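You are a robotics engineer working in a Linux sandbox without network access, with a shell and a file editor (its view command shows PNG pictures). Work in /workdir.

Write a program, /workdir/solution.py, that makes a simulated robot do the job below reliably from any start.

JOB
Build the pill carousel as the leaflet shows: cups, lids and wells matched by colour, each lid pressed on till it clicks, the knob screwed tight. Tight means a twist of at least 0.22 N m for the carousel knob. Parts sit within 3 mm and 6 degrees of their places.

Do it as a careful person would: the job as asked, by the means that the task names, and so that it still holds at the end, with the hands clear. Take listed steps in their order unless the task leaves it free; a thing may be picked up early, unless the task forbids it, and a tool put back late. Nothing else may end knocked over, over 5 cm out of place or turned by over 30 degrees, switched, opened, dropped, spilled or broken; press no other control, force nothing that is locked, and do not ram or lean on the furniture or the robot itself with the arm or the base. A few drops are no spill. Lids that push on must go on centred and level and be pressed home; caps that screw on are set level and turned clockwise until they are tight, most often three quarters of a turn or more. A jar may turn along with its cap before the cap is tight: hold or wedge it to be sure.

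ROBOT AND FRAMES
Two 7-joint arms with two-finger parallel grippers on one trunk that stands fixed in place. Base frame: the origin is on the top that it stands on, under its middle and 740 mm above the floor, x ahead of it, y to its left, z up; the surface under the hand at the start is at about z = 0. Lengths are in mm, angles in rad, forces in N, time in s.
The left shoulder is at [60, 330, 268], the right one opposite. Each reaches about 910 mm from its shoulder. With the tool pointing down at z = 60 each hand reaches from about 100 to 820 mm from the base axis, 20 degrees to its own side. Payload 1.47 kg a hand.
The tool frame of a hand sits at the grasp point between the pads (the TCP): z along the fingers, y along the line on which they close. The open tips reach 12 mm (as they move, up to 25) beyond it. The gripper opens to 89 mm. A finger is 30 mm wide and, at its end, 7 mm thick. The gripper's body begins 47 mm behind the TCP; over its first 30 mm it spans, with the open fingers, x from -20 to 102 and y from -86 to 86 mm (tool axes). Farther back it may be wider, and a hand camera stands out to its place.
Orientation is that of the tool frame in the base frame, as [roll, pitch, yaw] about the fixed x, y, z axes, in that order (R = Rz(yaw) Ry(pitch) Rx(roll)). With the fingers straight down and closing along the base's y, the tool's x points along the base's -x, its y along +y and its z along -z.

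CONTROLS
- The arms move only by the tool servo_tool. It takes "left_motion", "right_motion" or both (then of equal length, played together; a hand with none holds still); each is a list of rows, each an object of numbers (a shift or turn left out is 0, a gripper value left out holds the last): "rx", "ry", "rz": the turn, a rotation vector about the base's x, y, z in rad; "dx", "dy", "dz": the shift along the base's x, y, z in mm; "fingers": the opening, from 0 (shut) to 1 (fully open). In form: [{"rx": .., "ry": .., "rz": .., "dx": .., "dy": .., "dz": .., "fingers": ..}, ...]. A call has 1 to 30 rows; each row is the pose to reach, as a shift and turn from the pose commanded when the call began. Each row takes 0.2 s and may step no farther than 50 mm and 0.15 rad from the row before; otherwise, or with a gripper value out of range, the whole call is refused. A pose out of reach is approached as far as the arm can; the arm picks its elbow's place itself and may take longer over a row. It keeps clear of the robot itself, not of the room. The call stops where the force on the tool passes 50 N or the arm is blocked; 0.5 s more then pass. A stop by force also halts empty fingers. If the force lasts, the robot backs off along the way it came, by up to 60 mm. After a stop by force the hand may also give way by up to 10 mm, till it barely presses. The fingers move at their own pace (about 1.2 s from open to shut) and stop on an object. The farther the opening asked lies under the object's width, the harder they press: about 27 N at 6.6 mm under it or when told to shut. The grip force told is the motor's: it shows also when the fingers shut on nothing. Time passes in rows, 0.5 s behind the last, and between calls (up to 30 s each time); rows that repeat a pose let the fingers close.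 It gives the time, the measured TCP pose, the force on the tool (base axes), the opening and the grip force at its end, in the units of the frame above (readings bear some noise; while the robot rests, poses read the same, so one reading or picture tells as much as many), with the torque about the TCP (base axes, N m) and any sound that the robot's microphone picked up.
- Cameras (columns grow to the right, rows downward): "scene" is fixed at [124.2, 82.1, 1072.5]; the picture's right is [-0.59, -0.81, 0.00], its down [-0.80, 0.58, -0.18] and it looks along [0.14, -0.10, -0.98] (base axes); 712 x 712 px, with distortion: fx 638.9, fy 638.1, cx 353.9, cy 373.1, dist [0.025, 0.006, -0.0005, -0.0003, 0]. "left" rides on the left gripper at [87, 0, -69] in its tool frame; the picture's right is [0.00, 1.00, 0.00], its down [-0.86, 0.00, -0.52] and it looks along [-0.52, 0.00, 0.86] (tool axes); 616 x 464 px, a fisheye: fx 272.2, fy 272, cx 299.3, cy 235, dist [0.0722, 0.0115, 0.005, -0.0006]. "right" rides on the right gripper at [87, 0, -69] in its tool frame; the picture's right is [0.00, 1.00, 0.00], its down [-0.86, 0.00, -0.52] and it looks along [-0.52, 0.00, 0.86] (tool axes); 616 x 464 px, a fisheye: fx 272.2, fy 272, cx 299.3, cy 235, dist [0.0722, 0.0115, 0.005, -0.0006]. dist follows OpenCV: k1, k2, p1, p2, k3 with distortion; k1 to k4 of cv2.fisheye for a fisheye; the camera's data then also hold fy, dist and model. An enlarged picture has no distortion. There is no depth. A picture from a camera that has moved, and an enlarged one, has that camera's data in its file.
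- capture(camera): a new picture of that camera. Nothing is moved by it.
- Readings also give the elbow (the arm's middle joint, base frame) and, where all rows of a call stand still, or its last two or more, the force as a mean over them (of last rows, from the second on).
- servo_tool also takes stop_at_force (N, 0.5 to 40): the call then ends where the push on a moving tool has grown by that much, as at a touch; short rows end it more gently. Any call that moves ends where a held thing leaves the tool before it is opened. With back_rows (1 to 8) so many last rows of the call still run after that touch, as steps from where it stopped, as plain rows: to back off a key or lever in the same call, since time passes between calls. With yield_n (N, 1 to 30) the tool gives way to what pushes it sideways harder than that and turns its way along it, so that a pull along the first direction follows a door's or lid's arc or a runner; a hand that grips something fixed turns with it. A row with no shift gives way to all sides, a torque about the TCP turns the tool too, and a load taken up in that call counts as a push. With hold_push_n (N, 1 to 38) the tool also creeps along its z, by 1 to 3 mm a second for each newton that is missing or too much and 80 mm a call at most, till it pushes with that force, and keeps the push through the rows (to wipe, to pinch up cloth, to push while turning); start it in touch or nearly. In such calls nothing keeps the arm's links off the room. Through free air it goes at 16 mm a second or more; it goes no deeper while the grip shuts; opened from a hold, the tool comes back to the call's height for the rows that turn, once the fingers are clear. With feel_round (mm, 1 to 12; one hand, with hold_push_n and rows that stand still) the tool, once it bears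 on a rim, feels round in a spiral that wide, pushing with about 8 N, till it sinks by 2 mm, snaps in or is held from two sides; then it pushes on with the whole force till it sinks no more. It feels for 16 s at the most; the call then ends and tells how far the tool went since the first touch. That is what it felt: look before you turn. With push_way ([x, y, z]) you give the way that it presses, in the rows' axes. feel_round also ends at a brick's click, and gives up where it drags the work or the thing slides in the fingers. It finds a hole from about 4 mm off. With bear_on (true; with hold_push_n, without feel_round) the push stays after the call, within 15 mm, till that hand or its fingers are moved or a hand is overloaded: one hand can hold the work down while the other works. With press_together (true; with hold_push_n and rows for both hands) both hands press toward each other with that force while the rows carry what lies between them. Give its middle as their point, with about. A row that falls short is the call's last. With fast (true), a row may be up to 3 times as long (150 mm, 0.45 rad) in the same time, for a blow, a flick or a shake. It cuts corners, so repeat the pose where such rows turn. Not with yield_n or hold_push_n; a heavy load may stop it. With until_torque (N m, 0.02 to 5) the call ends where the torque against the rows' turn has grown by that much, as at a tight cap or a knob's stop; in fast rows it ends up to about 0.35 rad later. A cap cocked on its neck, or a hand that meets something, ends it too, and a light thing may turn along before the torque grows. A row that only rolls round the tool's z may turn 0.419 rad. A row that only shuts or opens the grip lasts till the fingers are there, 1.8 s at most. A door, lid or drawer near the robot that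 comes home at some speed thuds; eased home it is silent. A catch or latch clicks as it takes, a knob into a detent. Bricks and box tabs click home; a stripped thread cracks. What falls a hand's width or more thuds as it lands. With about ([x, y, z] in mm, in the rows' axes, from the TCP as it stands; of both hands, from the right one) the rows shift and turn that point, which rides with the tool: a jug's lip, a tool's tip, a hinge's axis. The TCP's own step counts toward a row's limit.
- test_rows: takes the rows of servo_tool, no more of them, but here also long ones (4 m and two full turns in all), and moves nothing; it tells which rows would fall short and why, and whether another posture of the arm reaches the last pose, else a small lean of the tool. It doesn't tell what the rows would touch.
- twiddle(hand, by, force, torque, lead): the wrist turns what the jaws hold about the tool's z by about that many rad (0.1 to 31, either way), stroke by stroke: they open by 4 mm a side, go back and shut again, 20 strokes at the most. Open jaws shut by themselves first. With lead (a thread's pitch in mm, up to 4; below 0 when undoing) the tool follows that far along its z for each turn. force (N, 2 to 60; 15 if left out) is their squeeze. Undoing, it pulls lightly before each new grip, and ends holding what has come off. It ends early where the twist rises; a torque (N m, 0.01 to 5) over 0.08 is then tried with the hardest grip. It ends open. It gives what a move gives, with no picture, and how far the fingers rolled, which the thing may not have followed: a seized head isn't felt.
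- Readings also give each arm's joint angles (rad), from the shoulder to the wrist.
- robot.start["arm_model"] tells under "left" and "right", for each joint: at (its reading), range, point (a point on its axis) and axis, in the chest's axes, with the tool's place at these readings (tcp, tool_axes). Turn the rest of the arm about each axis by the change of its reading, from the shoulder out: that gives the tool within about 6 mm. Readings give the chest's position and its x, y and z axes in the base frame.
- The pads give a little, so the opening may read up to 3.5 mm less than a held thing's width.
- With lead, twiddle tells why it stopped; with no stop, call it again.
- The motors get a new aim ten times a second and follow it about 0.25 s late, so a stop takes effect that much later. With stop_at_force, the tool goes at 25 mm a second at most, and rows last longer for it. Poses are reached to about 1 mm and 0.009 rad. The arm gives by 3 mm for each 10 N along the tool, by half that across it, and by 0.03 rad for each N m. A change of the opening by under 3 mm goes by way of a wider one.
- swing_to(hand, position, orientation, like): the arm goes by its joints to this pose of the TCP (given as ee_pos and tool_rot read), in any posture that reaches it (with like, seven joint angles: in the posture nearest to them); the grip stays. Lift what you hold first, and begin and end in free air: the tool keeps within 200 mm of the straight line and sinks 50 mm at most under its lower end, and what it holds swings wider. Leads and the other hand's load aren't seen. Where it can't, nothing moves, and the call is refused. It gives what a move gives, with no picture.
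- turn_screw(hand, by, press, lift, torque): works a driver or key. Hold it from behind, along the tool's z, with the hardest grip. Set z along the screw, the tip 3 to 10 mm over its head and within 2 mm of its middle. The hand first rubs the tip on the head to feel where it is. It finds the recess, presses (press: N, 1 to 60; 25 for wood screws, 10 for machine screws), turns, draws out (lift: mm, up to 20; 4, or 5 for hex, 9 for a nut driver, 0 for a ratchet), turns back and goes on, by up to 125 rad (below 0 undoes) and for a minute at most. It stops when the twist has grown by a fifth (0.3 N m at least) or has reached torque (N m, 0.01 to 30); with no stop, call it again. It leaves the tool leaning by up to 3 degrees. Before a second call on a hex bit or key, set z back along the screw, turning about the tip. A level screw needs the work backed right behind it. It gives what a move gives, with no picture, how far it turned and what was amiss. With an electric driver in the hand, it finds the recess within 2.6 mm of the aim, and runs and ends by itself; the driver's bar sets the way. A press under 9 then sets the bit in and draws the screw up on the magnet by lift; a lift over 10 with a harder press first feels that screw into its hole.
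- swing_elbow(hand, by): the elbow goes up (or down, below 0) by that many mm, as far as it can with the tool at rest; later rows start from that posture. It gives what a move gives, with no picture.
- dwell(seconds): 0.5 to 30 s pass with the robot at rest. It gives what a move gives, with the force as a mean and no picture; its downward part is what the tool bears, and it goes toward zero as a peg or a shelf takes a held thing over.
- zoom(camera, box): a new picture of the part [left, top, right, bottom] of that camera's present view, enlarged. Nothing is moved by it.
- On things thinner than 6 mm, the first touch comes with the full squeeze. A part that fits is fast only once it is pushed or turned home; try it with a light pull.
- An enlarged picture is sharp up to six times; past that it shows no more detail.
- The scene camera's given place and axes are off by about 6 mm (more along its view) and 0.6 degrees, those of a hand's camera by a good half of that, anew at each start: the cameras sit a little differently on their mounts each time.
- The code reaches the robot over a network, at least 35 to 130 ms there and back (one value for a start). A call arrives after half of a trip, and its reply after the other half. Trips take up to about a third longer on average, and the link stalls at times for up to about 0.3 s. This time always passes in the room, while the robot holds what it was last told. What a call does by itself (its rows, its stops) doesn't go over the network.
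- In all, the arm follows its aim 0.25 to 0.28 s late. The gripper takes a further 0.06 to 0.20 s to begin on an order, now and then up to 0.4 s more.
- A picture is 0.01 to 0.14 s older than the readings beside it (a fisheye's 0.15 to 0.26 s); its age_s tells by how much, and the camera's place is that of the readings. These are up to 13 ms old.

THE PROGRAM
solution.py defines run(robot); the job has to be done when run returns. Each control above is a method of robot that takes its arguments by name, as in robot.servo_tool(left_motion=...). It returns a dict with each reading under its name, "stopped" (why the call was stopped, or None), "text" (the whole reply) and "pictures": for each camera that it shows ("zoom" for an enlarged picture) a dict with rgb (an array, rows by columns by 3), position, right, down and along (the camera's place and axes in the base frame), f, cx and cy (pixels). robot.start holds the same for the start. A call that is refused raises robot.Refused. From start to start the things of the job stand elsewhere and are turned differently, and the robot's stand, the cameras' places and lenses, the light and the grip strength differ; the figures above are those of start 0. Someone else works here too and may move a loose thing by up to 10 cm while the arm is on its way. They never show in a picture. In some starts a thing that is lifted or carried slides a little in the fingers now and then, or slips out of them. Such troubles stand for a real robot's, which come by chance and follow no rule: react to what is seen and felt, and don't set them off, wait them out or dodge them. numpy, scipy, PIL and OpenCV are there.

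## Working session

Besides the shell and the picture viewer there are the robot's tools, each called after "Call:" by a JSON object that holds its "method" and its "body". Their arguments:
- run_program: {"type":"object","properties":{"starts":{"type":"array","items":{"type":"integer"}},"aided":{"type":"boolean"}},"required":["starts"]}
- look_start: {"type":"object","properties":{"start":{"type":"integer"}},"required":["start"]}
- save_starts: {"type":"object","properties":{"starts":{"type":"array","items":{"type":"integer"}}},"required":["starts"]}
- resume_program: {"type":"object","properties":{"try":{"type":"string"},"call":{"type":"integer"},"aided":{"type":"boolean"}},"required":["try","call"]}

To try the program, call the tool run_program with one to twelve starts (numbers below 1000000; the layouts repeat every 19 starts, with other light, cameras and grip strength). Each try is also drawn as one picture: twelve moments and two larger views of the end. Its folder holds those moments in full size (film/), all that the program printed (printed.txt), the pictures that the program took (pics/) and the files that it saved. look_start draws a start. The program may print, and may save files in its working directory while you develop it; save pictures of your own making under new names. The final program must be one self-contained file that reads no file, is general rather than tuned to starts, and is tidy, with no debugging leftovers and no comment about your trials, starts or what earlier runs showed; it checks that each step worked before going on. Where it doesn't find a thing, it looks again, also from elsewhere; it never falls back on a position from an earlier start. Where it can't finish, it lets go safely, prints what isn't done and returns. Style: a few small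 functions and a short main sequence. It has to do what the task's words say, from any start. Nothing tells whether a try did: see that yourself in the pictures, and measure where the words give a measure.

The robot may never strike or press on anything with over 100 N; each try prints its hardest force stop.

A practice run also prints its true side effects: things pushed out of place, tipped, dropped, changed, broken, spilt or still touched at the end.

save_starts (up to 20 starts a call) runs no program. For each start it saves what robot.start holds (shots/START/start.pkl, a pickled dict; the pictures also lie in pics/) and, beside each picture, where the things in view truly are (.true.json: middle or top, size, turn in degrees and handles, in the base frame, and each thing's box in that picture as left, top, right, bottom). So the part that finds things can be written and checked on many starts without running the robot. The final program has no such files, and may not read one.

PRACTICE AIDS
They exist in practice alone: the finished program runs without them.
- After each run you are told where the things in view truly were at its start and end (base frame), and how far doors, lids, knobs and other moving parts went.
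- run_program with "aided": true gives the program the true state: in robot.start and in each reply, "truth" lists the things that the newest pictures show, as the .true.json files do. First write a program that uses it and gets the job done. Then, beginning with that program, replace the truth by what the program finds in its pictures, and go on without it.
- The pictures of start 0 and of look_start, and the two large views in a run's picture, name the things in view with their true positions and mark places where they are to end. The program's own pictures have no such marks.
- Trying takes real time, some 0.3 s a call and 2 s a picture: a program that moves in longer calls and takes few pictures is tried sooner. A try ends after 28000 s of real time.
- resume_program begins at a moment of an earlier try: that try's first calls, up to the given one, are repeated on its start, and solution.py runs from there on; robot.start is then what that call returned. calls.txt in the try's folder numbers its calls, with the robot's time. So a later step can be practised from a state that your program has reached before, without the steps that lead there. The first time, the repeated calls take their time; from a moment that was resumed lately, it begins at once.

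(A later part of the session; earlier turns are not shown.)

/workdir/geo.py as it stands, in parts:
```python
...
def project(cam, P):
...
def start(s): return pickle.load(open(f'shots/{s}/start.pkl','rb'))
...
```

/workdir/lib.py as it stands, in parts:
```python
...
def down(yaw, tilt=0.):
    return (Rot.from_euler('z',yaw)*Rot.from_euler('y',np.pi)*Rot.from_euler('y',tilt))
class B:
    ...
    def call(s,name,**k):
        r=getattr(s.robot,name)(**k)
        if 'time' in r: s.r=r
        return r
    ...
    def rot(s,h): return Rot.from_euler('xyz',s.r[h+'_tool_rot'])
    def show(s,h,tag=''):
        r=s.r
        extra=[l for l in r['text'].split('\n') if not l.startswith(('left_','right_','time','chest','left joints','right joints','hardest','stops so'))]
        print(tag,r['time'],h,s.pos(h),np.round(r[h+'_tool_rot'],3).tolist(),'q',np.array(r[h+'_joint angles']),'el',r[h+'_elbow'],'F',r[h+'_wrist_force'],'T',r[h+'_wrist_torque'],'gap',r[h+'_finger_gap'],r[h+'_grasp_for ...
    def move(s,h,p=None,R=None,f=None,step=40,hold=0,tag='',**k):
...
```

```bash
cd /workdir; cat $(ls -d runs/* | tail -1)/printed.txt | cut -c1-900
```

```text
 0.0 right [  68.1 -730.3  311.8] [3.141, 0.0, 3.141] q [-1.5  -0.27 -0.05  2.08 -0.01  1.33  1.6 ] el [55.7, -305.1, 565.1] F [-0.2, 0.6, 0.7] T [0.02, -0.03, 0.03] gap 88.8 0.1 []
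 0.0 left [387.6 -56.8 324.3] [3.142, 0.0, 3.141] q [ 0.81  0.09  0.07  1.65 -0.01  1.4  -2.27] el [117.2, 270.2, 555.3] F [0.0, -0.5, -0.7] T [0.02, -0.01, -0.01] gap 88.8 0.1 []
 2.6 left [349.  299.7 248.9] [-3.138, 0.0, -3.141] q [ 0.5  -0.69 -0.33  2.54 -0.21  1.26 -2.83] el [-61.1, 418.5, 524.0] F [0.3, 0.2, 1.1] T [-0.02, -0.01, -0.02] gap 88.8 0.1 []
 4.8 right [ 301.4 -600.6  249.3] [3.141, -0.001, 3.141] q [-1.26 -0.41  0.37  2.35  0.15  1.18  2.16] el [53.2, -258.0, 557.1] F [-0.1, 0.3, -0.9] T [-0.04, 0.05, 0.01] gap 88.8 0.2 []
 7.0 right [ 331.  -328.4  200.3] [-3.14, 0.0, 3.141] q [-0.83 -0.93  0.71  2.68  0.57  1.3   2.62] el [-55.2, -151.9, 476.2] F [0.0, 0.6, -0.4] T [-0.03, 0.02, 0.02] gap 88.8 0.0 []
 8.4 right [ 326.6 -331.6   80.3] [-3.141, -0.003, 3.141] q [-0.86 -0.68  1.    2.88  0.78  0.85  2.57] el [-11.8, -176.4, 514.9] F [0.7, -0.9, 0.2] T [-0.02, 0.0, -0.03] gap 88.8 0.1 []
 10.4 right [331.9 -99.  148.2] [-3.14, 0.005, -3.14] q [-0.72 -1.05  1.24  2.48  1.    1.34  3.06] el [-93.9, -132.3, 427.1] F [0.6, 0.3, 0.0] T [-0.01, 0.08, 0.03] gap 88.8 0.0 []
 11.5 right [331.4 -50.6 140.2] [3.142, 0.003, -3.138] q [-0.83 -1.32  1.29  2.36  1.2   1.58  3.06] el [-94.9, -88.8, 353.4] F [0.4, 0.8, 0.5] T [-0.03, 0.03, -0.03] gap 88.8 0.1 ["right hand out of reach, approached as far as the arm can: row 2 (row 2: the arm would meet the robot's body; short by 26.0 mm and 0.0 rad)"]
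 12.5 right [329.3 -98.9 150.5] [3.138, -0.004, 3.138] q [-0.81 -1.29  1.22  2.46  1.13  1.57  2.96] el [-92.4, -92.6, 366.4] F [-0.2, 0.1, 0.2] T [0.0, -0.04, 0.02] gap 88.8 0.0 []
 14.3 right [ 251.7 -262.   129.6] [-3.14, 0.002, 3.138] q [-0.62 -1.47  0.95  2.96  0.94  1.57  2.67] el [-147.5, -129.0, 328.2] F [0.3, -0.5, 0.2] T [-0.02, -0.01, -0.01] gap 88.8 0.0 ["right hand out of reach, approached as far as the arm can: row 5 (row 5: the arm would meet the robot's body; short by 5.0 mm and 0.0 rad)"]
 16.1 right [ 451.3 -329.5  149.4] [3.138, -0.002, -3.135] q [-1.5  -0.87  1.33  2.37  0.91  1.23  2.44] el [93.9, -109.7, 467.4] F [0.0, 0.1, -0.3] T [-0.02, -0.02, 0.01] gap 88.8 0.0 []
 17.5 right [ 327.5 -329.4  199.8] [-3.14, 0.005, 3.138] q [-1.08 -1.15  0.85  2.66  0.76  1.48  2.41] el [-25.6, -84.5, 418.6] F [-0.6, -0.6, 0.3] T [0.04, 0.05, 0.0] gap 88.8 0.1 []
 18.4 right [ 331.2 -329.8  200.1] [-3.14, 0.0, 3.138] q [-1.1  -1.14  0.86  2.65  0.76  1.48  2.42] el [-17.6, -90.5, 422.1] F [-0.3, 0.4, -0.5] T [-0.01, 0.01, 0.05] gap 88.8 0.0 []
 20.8 right [ 331.2 -329.8  201. ] [3.14, -0.002, -1.939] q [-0.85 -0.93  0.71  2.68  0.57  1.31  1.4 ] el [-56.8, -148.4, 474.9] F [-0.6, 0.4, -0.4] T [0.01, -0.02, 0.01] gap 88.8 0.0 []
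 23.2 right [ 331.4 -329.1  200.6] [-3.136, -0.004, -3.14] q [-1.1  -1.14  0.86  2.65  0.76  1.48  2.41] el [-18.8, -91.4, 425.1] F [0.2, -0.1, 1.2] T [-0.02, -0.01, 0.0] gap 88.8 0.1 []
 25.8 right [ 331.3 -329.5  201.4] [3.136, 0.005, 1.943] q [-1.89 -2.02  0.75  2.54  1.13  2.39  3.06] el [179.9, -78.4, 172.8] F [0.0, -0.4, 0.4] T [-0.02, 0.0, 0.01] gap 88.8 0.0 []
 28.3 right [ 331.4 -329.5  201.1] [3.14, -0.002, 3.14] q [-1.51 -1.62  0.92  2.58  1.02  1.95  2.1 ] el [82.9, -31.5, 285.0] F [0.6, -0.9, 1.5] T [0.01, 0.02, -0.02] gap 88.8 0.1 []
up 29.4 right [ 331.5 -329.4  201.1] [3.14, -0.002, 3.138] q [-1.4  -1.48  0.93  2.6   0.96  1.81  2.18] el [52.2, -38.5, 328.8] F [0.6, 0.3, 0.3] T [0.01, -0.05, 0.03] gap 88.8 0.1 []
 31.5 right [ 330.2 -198.   198.7] [3.141, -0.002, 3.14] q [-0.86 -1.22  0.98  2.55  0.9   1.58  2.77] el [-82.5, -100.3, 392.8] F [-0.3, 0.3, -0.4] T [0.0, 0.01, -0.02] gap 88.8 0.2 []
 33.6 right [ 329.8 -331.2  199.8] [3.141, 0.0, -3.141] q [-1.06 -1.1   0.84  2.66  0.73  1.44  2.44] el [-28.0, -98.0, 431.4] F [-0.1, 0.3, 0.8] T [-0.05, -0.02, -0.01] gap 88.8 0.1 []
down 34.6 right [ 329.7 -330.9  199.8] [-3.14, 0.0, 3.141] q [-1.14 -1.19  0.88  2.65  0.79  1.52  2.37] el [-10.6, -75.9, 408.6] F [-0.1, -0.9, 0.4] T [0.02, -0.02, 0.0] gap 88.8 0.0 []
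 37.1 right [ 329.7 -201.3  201.1] [3.141, 0.0, 3.141] q [-0.88 -1.25  0.98  2.55  0.91  1.61  2.74] el [-76.4, -94.8, 390.2] F [-0.3, -0.1, -0.9] T [0.02, -0.04, -0.02] gap 88.8 0.0 []
 39.3 right [ 330.5 -330.2  202.1] [3.141, 0.0, 3.14] q [-1.06 -1.1   0.83  2.65  0.73  1.45  2.44] el [-26.7, -97.8, 431.7] F [0.3, -0.2, 1.0] T [0.03, 0.05, 0.02] gap 88.8 0.1 []
right hand would fall short: row 1 (row 1: joint 1, 7 at its end (1 is at the shoulder); short by 271.0 mm and 0.0 rad; no clear posture reaches the last pose from here)
{'stopped': None, 'text': 'right hand would fall short: row 3 (row 3: joint 2, 7 at its end (1 is at the shoulder); short by 1.0 mm and 1.798 rad; another posture of the arm reaches the last pose)', 'right hand would fall short': 'row 3 (row 3: joint 2, 7 at its end (1 is at the shoulder); short by 1.0 mm and 1.798 rad; another posture of the arm reaches the last pose)', 'truth': [{'name': 'carousel base', 'centre': [337.0, -197.0, 50.0], 'size': [212.0, 212.0, 100.0], 'yaw': -84.0, 'tilt': 0, 'foot_top_z': [0.0, 100.0]}, {'name': 'red pill cup', 'centre': [137.0, 45.0, 21.0], 'size': [34.0, 34.0, 42.0], 'yaw': -140.0, 'tilt': 0, 'foot_top_z': [0.0, 42.0]}, {'name': 'orange pill cup', 'centre': [437.0, -8.0, 21.0], 'size': [34.0, 34.0, 42.0], 'yaw': 138.0, 'tilt': 0, 'foot_top_z': [0.0, 42.0]}, {'name': 'yellow pill cup', 'centre': [316.0, -75.0, 21.0], 'size': [34.0, 34.0, 42.0], 'yaw':
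```

```bash
cd /workdir; cat >> lib.py <<'EOF'

class Kin:
    def __init__(s, start, h):
        m=start['arm_model'][h]; o=np.array(start['chest position'])
        s.at=np.array(m['at']); s.lim=np.array(m['range']); s.pt=np.array(m['point'])+o; s.ax=np.array(m['axis'])
        s.ax/=np.linalg.norm(s.ax,axis=1)[:,None]
        s.tcp=np.array(m['tcp'])+o; s.R=Rot.from_matrix(np.array(m['tool_axes']).T).as_matrix(); s.sg=1 if h=='right' else -1
    def fk(s,q):
        Rs=Rot.from_rotvec(s.ax*(q-s.at)[:,None]).as_matrix()
        R=np.eye(3); t=np.zeros(3); P=[];A=[]
        for Ri,p,a in zip(Rs,s.pt,s.ax):
            P.append(R@p+t); A.append(R@a)
            t=t+R@(p-Ri@p); R=R@Ri
        return np.array(P),np.array(A),R@s.tcp+t,R@s.R
    def ik(s,pos,yaw,sw=0.,R=None):
        d=np.array(pos)-s.pt[0]; az=np.arctan2(d[1],d[0])
        R=down(yaw).as_matrix() if R is None else R.as_matrix()
        q7=s.sg*((az+sw-yaw)%(2*np.pi)-np.pi)
        q=np.array([s.sg*az,-0.3,0,2.,0,1.3,q7])
        for it in range(60):
            P,A,p,Rq=s.fk(q)
            e=np.r_[(pos-p)/300,Rot.from_matrix(R@Rq.T).as_rotvec()]
            if np.abs(e).max()<1e-4: return q
            J=np.vstack([np.cross(A,p-P).T/300,A.T])[:,:6]
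            dq=np.linalg.solve(J.T@J+1e-4*np.eye(6),J.T@e)
            q[:6]+=dq*min(1,0.4/np.abs(dq).max())
        return None
def swing(b,h,pos,yaw,sw=0.,R=None):
    k=Kin(b.robot.start if 'arm_model' in b.robot.start else b.start0,h); q=k.ik(np.array(pos,float),yaw,sw,R)
    try:
        t=time.time()
        r=b.call('swing_to',hand=h,position=[float(x) for x in pos],orientation=(down(yaw) if R is None else R).as_euler('xyz').tolist(),like=q.tolist())
        b.show(h,f'swing {time.time()-t:.1f}s like {q}\n    ')
    except b.robot.Refused as e: print('refused',pos,yaw,q,e)
EOF
python3 - <<'EOF'
from lib import *; from geo import *
st=start(17)
for h in ('right','left'):
    k=Kin(st,h)
    for s in (0,4,17):
        r=start(s); P,A,p,R=k.fk(np.array(r[h+'_joint angles'])); print(p-r[h+'_ee_pos'], P[3]-r[h+'_elbow'])
    print(k.fk(np.zeros(7)))
    sg=k.sg
    for pos in ([330,-330,200],[330,-30,150],[160,-150,150],[160,-150,15],[40,-250,15],[-9,-216,30],[140,-430,15],[140,-430,150],[650,-100,20]):
        pos=np.array(pos)*[1,sg,1]
        for sw in (-0.6,-.3,0,.3,0.6):
            q=k.ik(pos,sg*2.,sw*sg)
            if h=='right' or sw==0: print(h,pos,sw,q, None if q is None else k.fk(q)[0][3])
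EOF
```

```text
[0.1  0.29 0.19] [ 1.84  0.57 -0.13]
[ 0.7  -0.36 -0.09] [-2.36  2.19 -0.46]
[ 0.51  0.24 -0.03] [-0.04  1.79 -0.5 ]
(array([[  60.1 , -329.8 ,  268.1 ],
       [  60.1 , -329.8 ,  268.1 ],
       [  60.09, -329.76,  561.09],
       [ 112.58, -329.78,  561.15],
       [  35.11, -329.81,  903.7 ],
       [  35.11, -329.81,  903.7 ],
       [ -40.84, -329.76, 1000.69]]), array([[ 0.,  0.,  1.],
       [ 0.,  1.,  0.],
       [-0.,  0.,  1.],
       [ 0.,  1., -0.],
       [-0.,  0.,  1.],
       [ 0.,  1., -0.],
       [-0.,  0.,  1.]]), array([ -40.87, -329.75, 1150.49]), array([[-1., -0., -0.],
       [ 0., -1.,  0.],
       [-0.,  0.,  1.]]))
right [ 330 -330  200] -0.6 [-0.93 -0.99  0.77  2.67  0.64  1.35  0.54] [ -45.68 -128.37  460.13]
right [ 330 -330  200] -0.3 [-0.5  -0.77  0.44  2.71  0.33  1.17  0.84] [ -78.74 -229.25  511.51]
right [ 330 -330  200] 0 [-0.   -0.7   0.    2.72  0.    1.12  1.14] [ -88.03 -329.65  526.35]
right [ 330 -330  200] 0.3 [ 0.49 -0.77 -0.44  2.71 -0.33  1.17  1.44] [ -78.89 -430.07  511.53]
right [ 330 -330  200] 0.6 [ 0.93 -0.99 -0.77  2.67 -0.64  1.35  1.74] [ -45.97 -531.02  460.17]
right [330 -30 150] -0.6 [-0.65 -0.7   1.36  2.35  0.78  1.11  1.38] [ -53.28 -179.14  498.49]
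right [330 -30 150] -0.3 [-0.41 -0.32  1.21  2.39  0.39  0.91  1.68] [  10.29 -254.73  551.86]
right [330 -30 150] 0 [ 0.84 -0.11  0.    2.41  0.    0.85  1.98] [  72.96 -315.46  565.19]
right [330 -30 150] 0.3 [ 2.08 -0.32 -1.21  2.39 -0.39  0.91  2.28] [ 139.92 -371.43  551.87]
right [330 -30 150] 0.6 [ 2.33 -0.7  -1.36  2.35 -0.78  1.11  2.58] [ 221.78 -426.75  498.51]
right [ 160 -150  150] -0.6 [ 0.33 -1.21  0.71  2.95  0.67  1.36  1.61] [-197.27 -382.7   408.1 ]
right [ 160 -150  150] -0.3 [ 0.7  -1.03  0.38  2.98  0.35  1.18  1.91] [-124.93 -459.78  461.76]
right [ 160 -150  150] 0 [ 1.06 -0.97  0.    2.99  0.    1.12  2.21] [ -43.   -515.29  476.91]
right [ 160 -150  150] 0.3 [ 1.43 -1.03 -0.38  2.98 -0.35  1.18  2.51] [  47.41 -555.54  461.79]
right [ 160 -150  150] 0.6 [ 1.79 -1.21 -0.71  2.95 -0.67  1.36  2.81] [ 151.1  -576.25  408.15]
right [ 160 -150   15] -0.6 [ 0.4  -0.49  1.03  3.11  0.98  0.51  1.61] [ -63.48 -333.44  538.94]
right [ 160 -150   15] -0.3 [ 0.78 -0.38  0.49  3.15  0.5   0.36  1.91] [  -2.96 -357.71  557.72]
right [ 160 -150   15] 0 [ 1.06 -0.36  0.    3.17  0.    0.33  2.21] [  33.62 -377.39  560.79]
right [ 160 -150   15] 0.3 [ 1.35 -0.38 -0.49  3.15 -0.5   0.36  2.51] [  69.67 -398.04  557.73]
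right [ 160 -150   15] 0.6 [ 1.73 -0.49 -1.03  3.11 -0.98  0.51  2.81] [ 122.29 -436.62  538.94]
right [  40 -250   15] -0.6 None None
right [  40 -250   15] -0.3 None None
right [  40 -250   15] 0 None None
right [  40 -250   15] 0.3 None None
right [  40 -250   15] 0.6 None None
right [  -9 -216   30] -0.6 None None
right [  -9 -216   30] -0.3 [ 2.06 -1.43  0.99  3.43  1.04  1.28  2.96] [ 156.74 -602.41  338.67]
right [  -9 -216   30] 0 [ 2.12 -1.47  0.    3.47  0.    1.14 -3.03] [ 208.65 -574.44  350.08]
right [  -9 -216   30] 0.3 [ 2.17 -1.43 -0.98  3.43 -1.04  1.28 -2.73] [ 257.48 -541.23  338.59]
right [  -9 -216   30] 0.6 None None
right [ 140 -430   15] -0.6 None None
right [ 140 -430   15] -0.3 None None
right [ 140 -430   15] 0 None None
right [ 140 -430   15] 0.3 None None
right [ 140 -430   15] 0.6 None None
right [ 140 -430  150] -0.6 [-1.52 -1.71  0.53  3.1   0.54  1.75 -0.36] [ 71.12 -32.31 271.56]
right [ 140 -430  150] -0.3 [-1.2  -1.59  0.29  3.13  0.29  1.6  -0.06] [-32.32 -50.38 313.05]
right [ 140 -430  150] 0 [-0.9  -1.55  0.    3.14  0.    1.55  0.24] [-121.89 -101.54  326.52]
right [ 140 -430  150] 0.3 [-0.59 -1.59 -0.29  3.13 -0.29  1.6   0.54] [-191.71 -177.47  313.07]
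right [ 140 -430  150] 0.6 [-0.28 -1.71 -0.53  3.1  -0.54  1.75  0.84] [-232.37 -274.3   271.59]
right [ 650 -100   20] -0.6 None None
right [ 650 -100   20] -0.3 [-2.36 -0.9   2.58  1.46  0.54  0.94  1.21] [ 262.06 -167.82  415.1 ]
right [ 650 -100   20] 0 [0.37 0.81 0.   1.48 0.   0.86 1.51] [ 290.99 -239.81  433.1 ]
right [ 650 -100   20] 0.3 [ 3.1  -0.9  -2.58  1.46 -0.54  0.94  1.81] [ 318.4  -312.43  415.1 ]
right [ 650 -100   20] 0.6 None None
[0.27 0.55 0.54] [ 0.74 -2.94  1.99]
[-0.54 -0.15  0.01] [-0.7  -0.47  1.43]
[-0.43  0.32  0.16] [-4.53  0.06 -0.32]
(array([[  60.1 ,  330.2 ,  268.1 ],
       [  60.1 ,  330.2 ,  268.1 ],
       [  60.12,  330.18,  561.12],
       [ 112.58,  330.19,  561.19],
       [  35.13,  330.18,  903.66],
       [  35.13,  330.18,  903.66],
       [ -40.9 ,  330.22, 1000.65]]), array([[ 0.,  0., -1.],
       [ 0.,  1.,  0.],
       [ 0.,  0., -1.],
       [-0.,  1., -0.],
       [ 0., -0., -1.],
       [-0.,  1.,  0.],
       [ 0.,  0., -1.]]), array([ -40.88,  330.23, 1150.45]), array([[-1.,  0., -0.],
       [-0., -1., -0.],
       [-0., -0.,  1.]]))
left [330 330 200] 0 [ 0.   -0.7   0.    2.72  0.    1.12  1.14] [-88.   330.29 526.41]
left [330  30 150] 0 [ 0.84 -0.11  0.    2.4   0.    0.85  1.98] [ 73.17 315.63 565.2 ]
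left [160 150 150] 0 [ 1.06 -0.97  0.    2.99  0.    1.12  2.21] [-42.58 515.39 477.42]
left [160 150  15] 0 [ 1.06 -0.36  0.    3.17  0.    0.33  2.21] [ 33.99 377.23 560.95]
left [ 40 250  15] 0 None None
left [ -9 216  30] 0 [ 2.11 -1.45  0.    3.47  0.    1.13 -3.03] [207.6  573.98 354.51]
left [140 430  15] 0 None None
left [140 430 150] 0 [-0.9  -1.55  0.    3.14  0.    1.55  0.25] [-122.43  102.17  325.88]
left [650 100  20] 0 [0.37 0.81 0.   1.48 0.   0.86 1.51] [291.05 240.05 433.  ]
```

```bash
cd /workdir; cat > kin.py <<'EOF'
import numpy as np
from scipy.spatial.transform import Rotation as Rot
UPPER=np.array([52.5,0,293.]); FORE=np.array([-77.5,0,342.5]); WRIST=np.array([-76.,0,246.8])
LIM=np.array([[-3.054,3.054],[-2.024,2.059],[-3.054,3.054],[-0.052,3.159],[-3.054,3.054],[-1.658,3.106],[-3.054,3.054]])
SH={'right':np.array([60.,-330,268]),'left':np.array([60.,330,268])}
SG={'right':1,'left':-1}
FLIP=np.diag([-1.,-1,1])
def Rz(a):
    c,s=np.cos(a),np.sin(a); return np.array([[c,-s,0],[s,c,0],[0,0,1]])
def Ry(a):
    c,s=np.cos(a),np.sin(a); return np.array([[c,0,s],[0,1,0],[-s,0,c]])
def frames(h,q):
    g=SG[h]; S=SH[h]
    R1=Rz(g*q[0]); R2=R1@Ry(q[1]); R3=R2@Rz(g*q[2]); E=S+R3@UPPER
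    R4=R3@Ry(q[3]); W=E+R4@FORE; R5=R4@Rz(g*q[4]); R6=R5@Ry(q[5]); T=W+R6@WRIST; R7=R6@Rz(g*q[6])@FLIP
    return [(R1,S),(R2,S),(R3,E),(R4,E),(R5,W),(R6,W),(R7,T)]
def ik(h,p,R,q7):
    g=SG[h]; R6=R@FLIP@Rz(-g*q7); d=p-R6@WRIST-SH[h]
    a,b=np.linalg.norm(UPPER),np.linalg.norm(FORE)
    c=(d@d-a*a-b*b)/(2*a*b)
    if abs(c)>1: return []
    q4=np.arccos(c)+np.arctan2(UPPER[0],UPPER[2])-np.arctan2(FORE[0],FORE[2])
    v=Ry(-q4)@UPPER+FORE; w=R6.T@d
    if abs(w[1])>abs(v[0]): return []
    out=[]; s=np.arcsin(-w[1]/v[0])
    for q5 in (s,np.pi-s):
        q6=np.arctan2(v[0]*np.cos(q5),v[2])-np.arctan2(w[0],w[2])
        M=R6@Ry(-q6)@Rz(-q5)@Ry(-q4)
        for k in (1,-1):
            q=np.array([g*np.arctan2(k*M[1,2],k*M[0,2]),k*np.arccos(np.clip(M[2,2],-1,1)),g*np.arctan2(k*M[2,1],-k*M[2,0]),q4,g*q5,q6,q7])
            q=(q+np.pi)%(2*np.pi)-np.pi; q[3]=q4
            if (q>LIM[:,0]).all() and (q<LIM[:,1]).all(): out.append(q)
    return out
EOF
python3 - <<'EOF'
from kin import *; from geo import *; from lib import down
np.set_printoptions(precision=2, suppress=True, linewidth=200)
for s in (0,4,17):
    r=start(s)
    for h in ('left','right'):
        q=np.array(r[h+'_joint angles']); F=frames(h,q); print(F[6][1]-r[h+'_ee_pos'], (Rot.from_matrix(F[6][0]).inv()*Rot.from_euler('xyz',r[h+'_tool_rot'])).as_rotvec()*1000, np.array(ik(h,F[6][1],F[6][0],q[6]))[:2]-q)
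for p in ([134,-431,15],[134,-431,130]):
  print(p)
  for q7 in np.arange(-3,3.1,0.3):
    for q in ik('right',np.array(p,float),down(np.pi/2+0.6).as_matrix(),q7):
        F=frames('right',q); print(q,F[3][1],F[4][1])
# overlay axes
ims=[]
for s in (1,2,7,17,4,8):
    r=start(s); cam=r['pictures']['scene']; im=cam['rgb'].copy()
    for h in ('left','right'):
        F=frames(h,np.array(r[h+'_joint angles']))
        pts=np.array([SH[h]*[1,1,0],SH[h],F[2][1]-F[2][0]@[52.5,0,0],F[2][1],F[3][1]+F[3][0]@[-77.5,0,0],F[4][1],F[5][1]+F[5][0]@[-76,0,0],F[6][1]])
        cv2.polylines(im,[project(cam,pts).astype(np.int32)],False,(255,0,0),1)
        for i in (1,3,5):
            R,o=F[i]
            for t in range(-100,101,50):
                u=project(cam,o+R[:,1]*t).astype(int); cv2.circle(im,tuple(u),3,(0,200,0) if t>0 else (0,0,255),-1)
    ims.append(im)
Image.fromarray(np.vstack([np.hstack(ims[:3]),np.hstack(ims[3:])])).save('v/m.png')
EOF
```

```text
[0.14 0.3  0.39] [-0.43  1.1   1.  ] [[-3.14  0.4   3.14  0.   -0.    0.    0.  ]
 [ 0.    0.    0.    0.   -0.    0.    0.  ]]
[0.02 0.15 0.1 ] [ 0.31 -0.24 -1.96] [[-3.14  1.21  3.14  0.   -0.   -0.    0.  ]
 [ 0.   -0.    0.    0.   -0.   -0.    0.  ]]
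[-0.63 -0.41 -0.14] [-1.04 -2.29 -0.85] [[-3.14  0.84  3.14  0.   -0.    0.    0.  ]
 [ 0.   -0.   -0.    0.   -0.    0.    0.  ]]
[ 0.6  -0.49 -0.21] [ 0.44  0.53 -2.54] [[-3.14  0.49  3.14  0.   -0.   -0.    0.  ]
 [-0.    0.   -0.    0.   -0.   -0.    0.  ]]
[-0.59  0.08  0.  ] [ 1.08  0.48 -0.75] [[-0. -0.  0. -0. -0. -0.  0.]]
[ 0.49  0.02 -0.15] [ 0.1   0.72 -0.3 ] [[ 0. -0. -0.  0. -0. -0.  0.]]
[134, -431, 15]
[ 3.    0.14  2.49  2.95  2.87 -0.32 -2.7 ] [  56.66 -361.74  563.95] [ 199.6  -469.37  261.8 ]
[-0.14 -0.14 -0.65  2.95  2.87 -0.32 -2.7 ] [  56.66 -361.74  563.95] [ 199.6  -469.37  261.8 ]
[-2.98  0.2   2.29  2.97  2.67 -0.34 -2.4 ] [  41.9  -373.24  561.95] [ 208.01 -448.27  261.8 ]
[ 0.17 -0.2  -0.86  2.97  2.67 -0.34 -2.4 ] [  41.9  -373.24  561.95] [ 208.01 -448.27  261.8 ]
[-2.78  0.29  2.18  3.01  2.46 -0.38 -2.1 ] [  23.54 -389.76  557.32] [ 209.81 -425.62  261.8 ]
[ 0.36 -0.29 -0.96  3.01  2.46 -0.38 -2.1 ] [  23.54 -389.76  557.32] [ 209.81 -425.62  261.8 ]
[-2.62  0.43  2.09  3.06  2.23 -0.47 -1.8 ] [  -1.34 -417.92  545.69] [ 204.83 -403.46  261.8 ]
[ 0.52 -0.43 -1.05  3.06  2.23 -0.47 -1.8 ] [  -1.34 -417.92  545.69] [ 204.83 -403.46  261.8 ]
[-2.45  0.69  1.94  3.12  1.96 -0.7  -1.5 ] [ -40.75 -477.96  505.83] [ 193.53 -383.76  261.8 ]
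[ 0.7  -0.69 -1.21  3.12  1.96 -0.7  -1.5 ] [ -40.75 -477.96  505.83] [ 193.53 -383.76  261.8 ]
[ 0.53  0.8  -1.88  3.14 -1.88 -0.8   1.5 ] [ 257.39 -273.25  483.45] [  68.4  -469.37  261.8 ]
[-2.62 -0.8   1.27  3.14 -1.88 -0.8   1.5 ] [ 257.39 -273.25  483.45] [  68.4  -469.37  261.8 ]
[ 0.71  0.47 -2.07  3.07 -2.18 -0.5   1.8 ] [ 172.9  -294.26  541.1 ] [  82.66 -487.04  261.8 ]
[-2.43 -0.47  1.07  3.07 -2.18 -0.5   1.8 ] [ 172.9  -294.26  541.1 ] [  82.66 -487.04  261.8 ]
[ 0.87  0.32 -2.16  3.02 -2.41 -0.4   2.1 ] [ 133.89 -310.22  555.67] [ 101.52 -499.71  261.8 ]
[-2.27 -0.32  0.98  3.02 -2.41 -0.4   2.1 ] [ 133.89 -310.22  555.67] [ 101.52 -499.71  261.8 ]
[ 1.05  0.22 -2.26  2.98 -2.62 -0.35  2.4 ] [ 110.62 -323.27  561.25] [ 123.27 -506.24  261.8 ]
[-2.09 -0.22  0.88  2.98 -2.62 -0.35  2.4 ] [ 110.62 -323.27  561.25] [ 123.27 -506.24  261.8 ]
[ 1.32  0.15 -2.43  2.95 -2.83 -0.32  2.7 ] [  94.29 -334.22  563.65] [ 145.99 -506.05  261.8 ]
[-1.82 -0.15  0.71  2.95 -2.83 -0.32  2.7 ] [  94.29 -334.22  563.65] [ 145.99 -506.05  261.8 ]
[ 1.8   0.11 -2.81  2.93 -3.03 -0.31  3.  ] [  81.08 -343.8   564.6 ] [ 167.63 -499.15  261.8 ]
[-1.34 -0.11  0.34  2.93 -3.03 -0.31  3.  ] [  81.08 -343.8   564.6 ] [ 167.63 -499.15  261.8 ]
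[134, -431, 130]
[ 2.73  0.6   2.81  2.85  2.9  -0.88 -2.7 ] [ -59.85 -296.51  538.41] [ 199.6  -469.37  376.8 ]
[-0.41 -0.6  -0.33  2.85  2.9  -0.88 -2.7 ] [ -59.85 -296.51  538.41] [ 199.6  -469.37  376.8 ]
[-0.07 -0.7  -0.52  2.87  2.73 -0.94 -2.4 ] [ -95.14 -345.98  521.54] [ 208.01 -448.27  376.8 ]
[-2.91  0.86  2.48  2.91  2.57 -1.05 -2.1 ] [-121.88 -407.22  490.62] [ 209.81 -425.62  376.8 ]
[ 0.24 -0.86 -0.67  2.91  2.57 -1.05 -2.1 ] [-121.88 -407.22  490.62] [ 209.81 -425.62  376.8 ]
[-2.63  1.08  2.37  2.95  2.43 -1.22 -1.8 ] [-132.24 -479.98  438.74] [ 204.83 -403.46  376.8 ]
[ 0.51 -1.08 -0.77  2.95  2.43 -1.22 -1.8 ] [-132.24 -479.98  438.74] [ 204.83 -403.46  376.8 ]
[-2.37  1.37  2.3   3.    2.32 -1.47 -1.5 ] [-112.96 -554.28  359.58] [ 193.53 -383.76  376.8 ]
[ 0.78 -1.37 -0.84  3.    2.32 -1.47 -1.5 ] [-112.96 -554.28  359.58] [ 193.53 -383.76  376.8 ]
[ 1.25  2.05 -2.34  3.11  0.81  2.07 -0.9 ] [183.95 -79.83 164.76] [ 156.46 -358.39  376.8 ]
[-0.06 -1.99 -0.77  3.12 -0.78  2.01  0.9 ] [-224.15 -350.93  181.81] [  58.19 -425.62  376.8 ]
[ 0.43  1.44 -2.29  3.01 -2.3  -1.53  1.5 ] [ 336.44 -245.65  339.2 ] [  68.4  -469.37  376.8 ]
[-2.71 -1.44  0.85  3.01 -2.3  -1.53  1.5 ] [ 336.44 -245.65  339.2 ] [  68.4  -469.37  376.8 ]
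[ 0.7   1.14 -2.35  2.96 -2.4  -1.27  1.8 ] [ 276.37 -197.98  424.08] [  82.66 -487.04  376.8 ]
[-2.45 -1.14  0.79  2.96 -2.4  -1.27  1.8 ] [ 276.37 -197.98  424.08] [  82.66 -487.04  376.8 ]
[ 0.97  0.9  -2.45  2.92 -2.54 -1.08  2.1 ] [ 203.79 -180.51  481.49] [ 101.52 -499.71  376.8 ]
[-2.17 -0.9   0.69  2.92 -2.54 -1.08  2.1 ] [ 203.79 -180.51  481.49] [ 101.52 -499.71  376.8 ]
[ 1.26  0.73 -2.59  2.88 -2.7  -0.96  2.4 ] [ 135.58 -184.2   516.26] [ 123.27 -506.24  376.8 ]
[-1.88 -0.73  0.56  2.88 -2.7  -0.96  2.4 ] [ 135.58 -184.2   516.26] [ 123.27 -506.24  376.8 ]
[ 1.6   0.61 -2.77  2.85 -2.87 -0.89  2.7 ] [  75.95 -200.83  535.71] [ 145.99 -506.05  376.8 ]
[-1.55 -0.61  0.37  2.85 -2.87 -0.89  2.7 ] [  75.95 -200.83  535.71] [ 145.99 -506.05  376.8 ]
[ 1.97  0.55 -3.    2.84 -3.04 -0.85  3.  ] [  24.15 -226.1   544.63] [ 167.63 -499.15  376.8 ]
[-1.17 -0.55  0.15  2.84 -3.04 -0.85  3.  ] [  24.15 -226.1   544.63] [ 167.63 -499.15  376.8 ]
```

View /workdir/v/m.png

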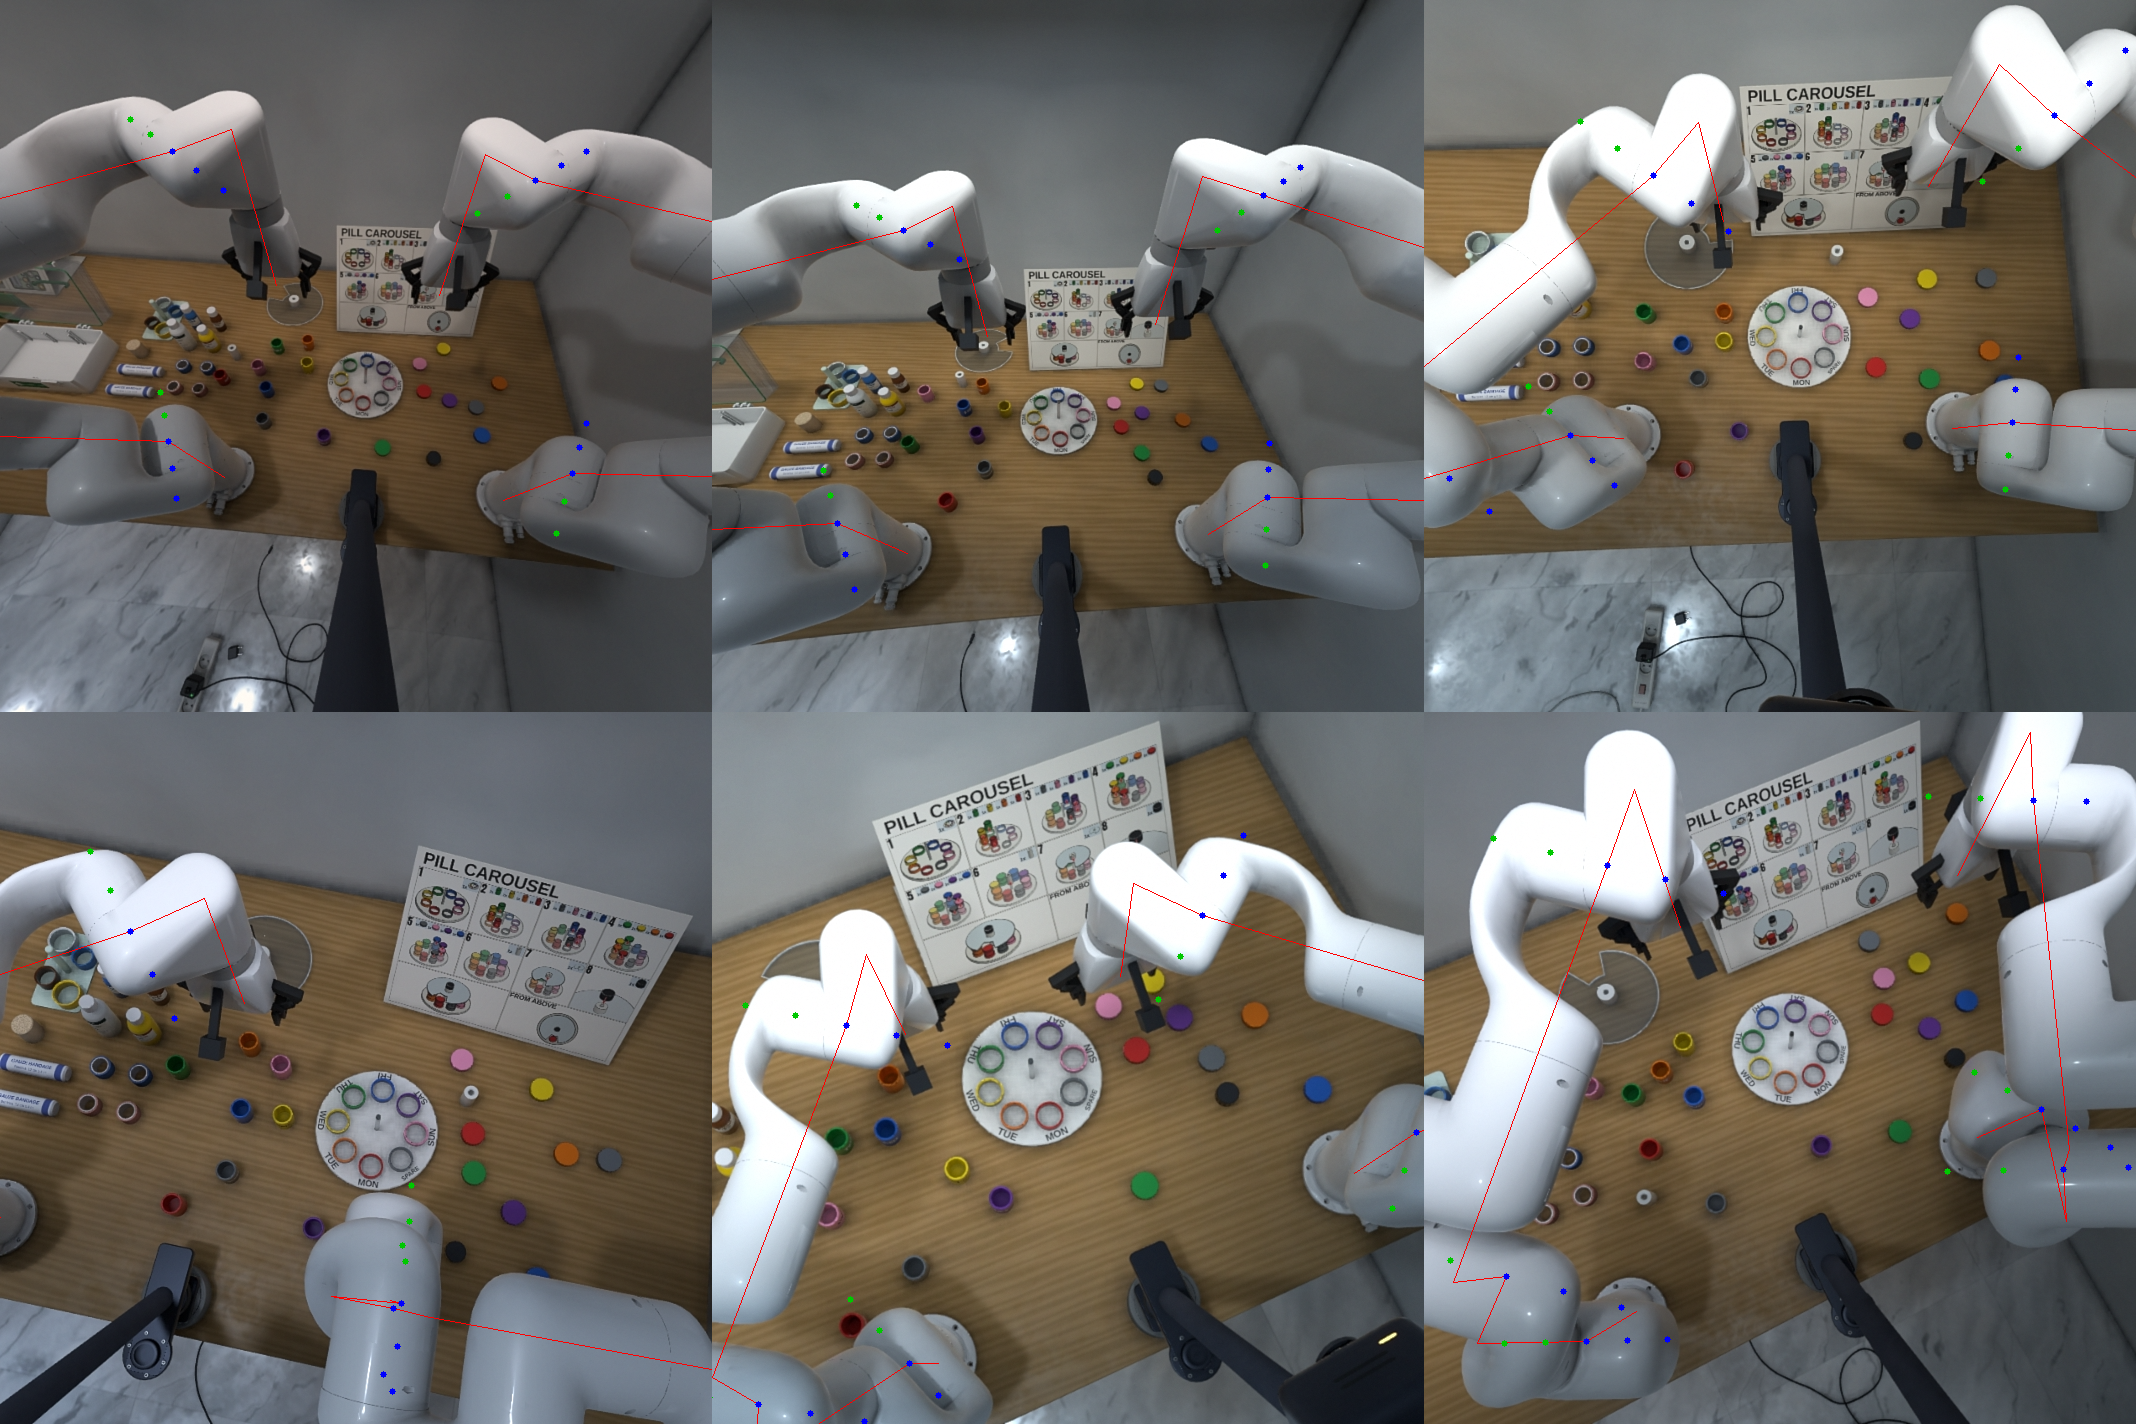

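```bash
cd /workdir; cat > exp.py <<'EOF'
def shot(b,h,tag,zooms=()):
    r=b.robot.capture(camera=h); c=r['pictures'][h]
    b.shots.append((tag,h,b.pos(h if h!='scene' else 'left'),b.rot(h if h!='scene' else 'left').as_matrix(),c))
    for P,rad in zooms:
        u=project(c,np.array(P,float)); s=c['f']*rad/np.linalg.norm(np.array(P)-c['position'])
        try:
            r=b.robot.zoom(camera=h,box=[int(u[0]-s),int(u[1]-s),int(u[0]+s),int(u[1]+s)]); print(r['text'], [int(u[0]-s),int(u[1]-s),int(u[0]+s),int(u[1]+s)], {k:(v if k!='rgb' else v.shape) for k,v in r['pictures']['zoom'].items()})
            b.shots.append((tag+'z',h,b.pos(h if h!='scene' else 'left'),b.rot(h if h!='scene' else 'left').as_matrix(),r['pictures']['zoom']))
        except b.robot.Refused as e: print('zoom refused',e)
def run(robot):
    b=B(robot); b.shots=[]
    T={t['name']:np.array(t['centre']) for t in robot.start['truth']}
    c=T['carousel base']
    swing(b,'right',[330,-380,220],np.pi/2,-0.2)
    for yaw in (0,-np.pi/2,-np.pi,np.pi/2):
        swing(b,'left',[c[0],c[1],170],yaw)
        b.call('dwell',seconds=0.5); b.show('left')
        shot(b,'left','base',[([c[0],c[1],20],125)])
    swing(b,'left',[c[0],c[1],135],0); b.call('dwell',seconds=0.5)
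    shot(b,'left','base',[([c[0],c[1],20],125),([c[0],c[1],80],30),([c[0]-66,c[1],15],30)])
    for n,z in (('blue pill cup',90),('spacer sleeve',100),('carousel cover',130)):
        p=T[n]; swing(b,'left',[p[0],p[1],150],0); b.move('left',[p[0],p[1],z],hold=2)
        shot(b,'left',n,[(p,40 if z<130 else 110)])
        b.move('left',[p[0],p[1],150])
    swing(b,'left',[400,300,150],np.pi/2)
    for f in (89,60,41,34,24,0):
        b.move('left',f=f,hold=2)
        shot(b,'scene','grip',[([400,300,230],130)]); shot(b,'left','grip')
    swing(b,'left',[400,300,150],0)
    shot(b,'scene','grip',[([400,300,230],130)])
    swing(b,'left',[300,150,300],np.pi,R=down(np.pi+0.4,-0.6)); b.call('dwell',seconds=0.5); shot(b,'left','mast')
    pickle.dump(b.shots,open('shots10.pkl','wb'))
EOF
sed -n '/^def project/,/^def top/p' geo.py | head -n -1 > proj.py
cat lib.py proj.py exp.py > solution.py
```

```text
(no output)
```

Call:
{"method": "run_program", "body": {"starts": [10], "aided": true}}

```text
start 10: the program ran to its end; ended at 61 s after 69 calls; force stops 0; side effects: none; picture: runs/004_start10/film.png
truly, at the start (base frame, mm): carousel base middle [259.0, -37.0, 50.0], turned -88.0 degrees; red pill cup middle [88.0, 197.0, 21.0], turned -87.0 degrees; orange pill cup middle [385.0, 248.0, 21.0], turned 138.0 degrees; yellow pill cup middle [434.0, 33.0, 21.0], turned -72.0 degrees; green pill cup middle [380.0, 335.0, 21.0], turned -54.0 degrees; blue pill cup middle [380.0, 137.0, 21.0], turned -107.0 degrees; purple pill cup middle [256.0, 151.0, 21.0], turned -9.0 degrees; pink pill cup middle [249.0, 247.0, 21.0], turned 78.0 degrees; grey pill cup middle [317.0, 184.0, 21.0], turned 106.0 degrees; spacer sleeve middle [194.0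, 129.0, 26.0], turned -116.0 degrees; carousel cover middle [560.0, 236.0, 13.0], turned -43.0 degrees; red cup lid middle [329.0, -190.0, 7.0], turned -75.0 degrees; orange cup lid middle [318.0, -353.0, 7.0], turned -106.0 degrees; yellow cup lid middle [386.0, -258.0, 7.0], turned 173.0 degrees; green cup lid middle [214.0, -219.0, 7.0], turned -92.0 degrees; blue cup lid middle [175.0, -362.0, 7.0], turned -73.0 degrees
truly, at the end (base frame, mm): carousel base middle [259.0, -37.0, 50.0], turned -88.0 degrees; red pill cup middle [88.0, 197.0, 21.0], turned -87.0 degrees; orange pill cup middle [385.0, 248.0, 21.0], turned 138.0 degrees; yellow pill cup middle [434.0, 33.0, 21.0], turned -72.0 degrees; green pill cup middle [380.0, 335.0, 21.0], turned -54.0 degrees; blue pill cup middle [380.0, 137.0, 21.0], turned -107.0 degrees; purple pill cup middle [256.0, 151.0, 21.0], turned -9.0 degrees; pink pill cup middle [249.0, 247.0, 21.0], turned 78.0 degrees; grey pill cup middle [317.0, 184.0, 21.0], turned 106.0 degrees; spacer sleeve middle [194.0, 129.0, 26.0], turned -116.0 degrees; carousel cover middle [560.0, 236.0, 13.0], turned -43.0 degrees; red cup lid middle [329.0, -190.0, 7.0], turned -75.0 degrees; orange cup lid middle [318.0, -353.0, 7.0], turned -106.0 degrees; yellow cup lid middle [386.0, -258.0, 7.0], turned 173.0 degrees; green cup lid middle [214.0, -219.0, 7.0], turned -92.0 degrees; blue cup lid middle [175.0, -362.0, 7.0], turned -73.0 degrees
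wn [32, 181, 406, 555] {'position': array([ 68.9, 794.5, 474.4]), 'right': array([-0.91, -0.42,  0.  ]), 'down': array([-0.16,  0.35, -0.92]), 'along': array([ 0.39, -0.84, -0.39]), 'f': 1761.8, 'cx': 611.6, 'cy': 365.4, 'age_s': 0.019, 'rgb': (712, 712, 3)}
 48.1 left [399.9 299.9 150.4] [-3.14, -0.003, -1.574] q [ 0.08 -0.33  0.    2.61  0.01  0.85 -1.49] el [13.2, 333.7, 560.3] F [0.5, -0.4, -0.4] T [0.01, -0.02, 0.01] gap 33.9 0.0 []
1.90 times; it has an f, cx and cy of its own [32, 181, 406, 555] {'position': array([ 68.9, 794.5, 474.4]), 'right': array([-0.91, -0.42,  0.  ]), 'down': array([-0.16,  0.35, -0.92]), 'along': array([ 0.39, -0.84, -0.39]), 'f': 1761.8, 'cx': 611.6, 'cy': 365.4, 'age_s': 0.049, 'rgb': (712, 712, 3)}
 49.9 left [399.9 299.9 150.4] [-3.14, -0.003, -1.574] q [ 0.08 -0.33  0.    2.61  0.01  0.85 -1.49] el [13.2, 333.7, 560.3] F [-0.3, 0.0, -0.1] T [-0.01, 0.0, -0.03] gap 24.0 0.0 []
1.90 times; it has an f, cx and cy of its own [32, 181, 406, 555] {'position': array([ 68.9, 794.5, 474.4]), 'right': array([-0.91, -0.42,  0.  ]), 'down': array([-0.16,  0.35, -0.92]), 'along': array([ 0.39, -0.84, -0.39]), 'f': 1761.8, 'cx': 611.6, 'cy': 365.4, 'age_s': 0.022, 'rgb': (712, 712, 3)}
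 51.8 left [399.9 299.9 150.4] [-3.14, -0.003, -1.574] q [ 0.08 -0.33  0.    2.61  0.01  0.85 -1.49] el [13.2, 333.7, 560.3] F [-0.3, -0.7, -0.2] T [0.01, -0.01, 0.04] gap 0.1 22.9 []
1.90 times; it has an f, cx and cy of its own [32, 181, 406, 555] {'position': array([ 68.9, 794.5, 474.4]), 'right': array([-0.91, -0.42,  0.  ]), 'down': array([-0.16,  0.35, -0.92]), 'along': array([ 0.39, -0.84, -0.39]), 'f': 1761.8, 'cx': 611.6, 'cy': 365.4, 'age_s': 0.029, 'rgb': (712, 712, 3)}
swing 1.0s like [ 0.09 -0.33 -0.    2.61 -0.    0.86 -3.05]
     54.5 left [400.1 299.8 150. ] [-3.14, 0.004, 3.138] q [ 0.11 -0.33 -0.02  2.61 -0.01  0.85 -3.05] el [16.7, 336.4, 561.3] F [0.5, -0.7, 0.1] T [-0.01, 0.0, 0.02] gap 0.1 23.1 []
1.90 times; it has an f, cx and cy of its own [32, 181, 406, 555] {'position': array([ 68.9, 794.5, 474.4]), 'right': array([-0.91, -0.42,  0.  ]), 'down': array([-0.16,  0.35, -0.92]), 'along': array([ 0.39, -0.84, -0.39]), 'f': 1761.8, 'cx': 611.6, 'cy': 365.4, 'age_s': 0.017, 'rgb': (712, 712, 3)}
swing 1.9s like [ 0.09 -0.28  0.2   2.14  0.42  1.76  0.64]
     59.6 left [300.2 150.  299.8] [3.14, 0.6, 0.4] q [ 0.09 -0.28  0.2   2.14  0.42  1.76  0.64] el [27.6, 320.8, 563.7] F [0.9, -0.1, -0.6] T [-0.01, 0.0, -0.02] gap 0.1 22.5 []
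```

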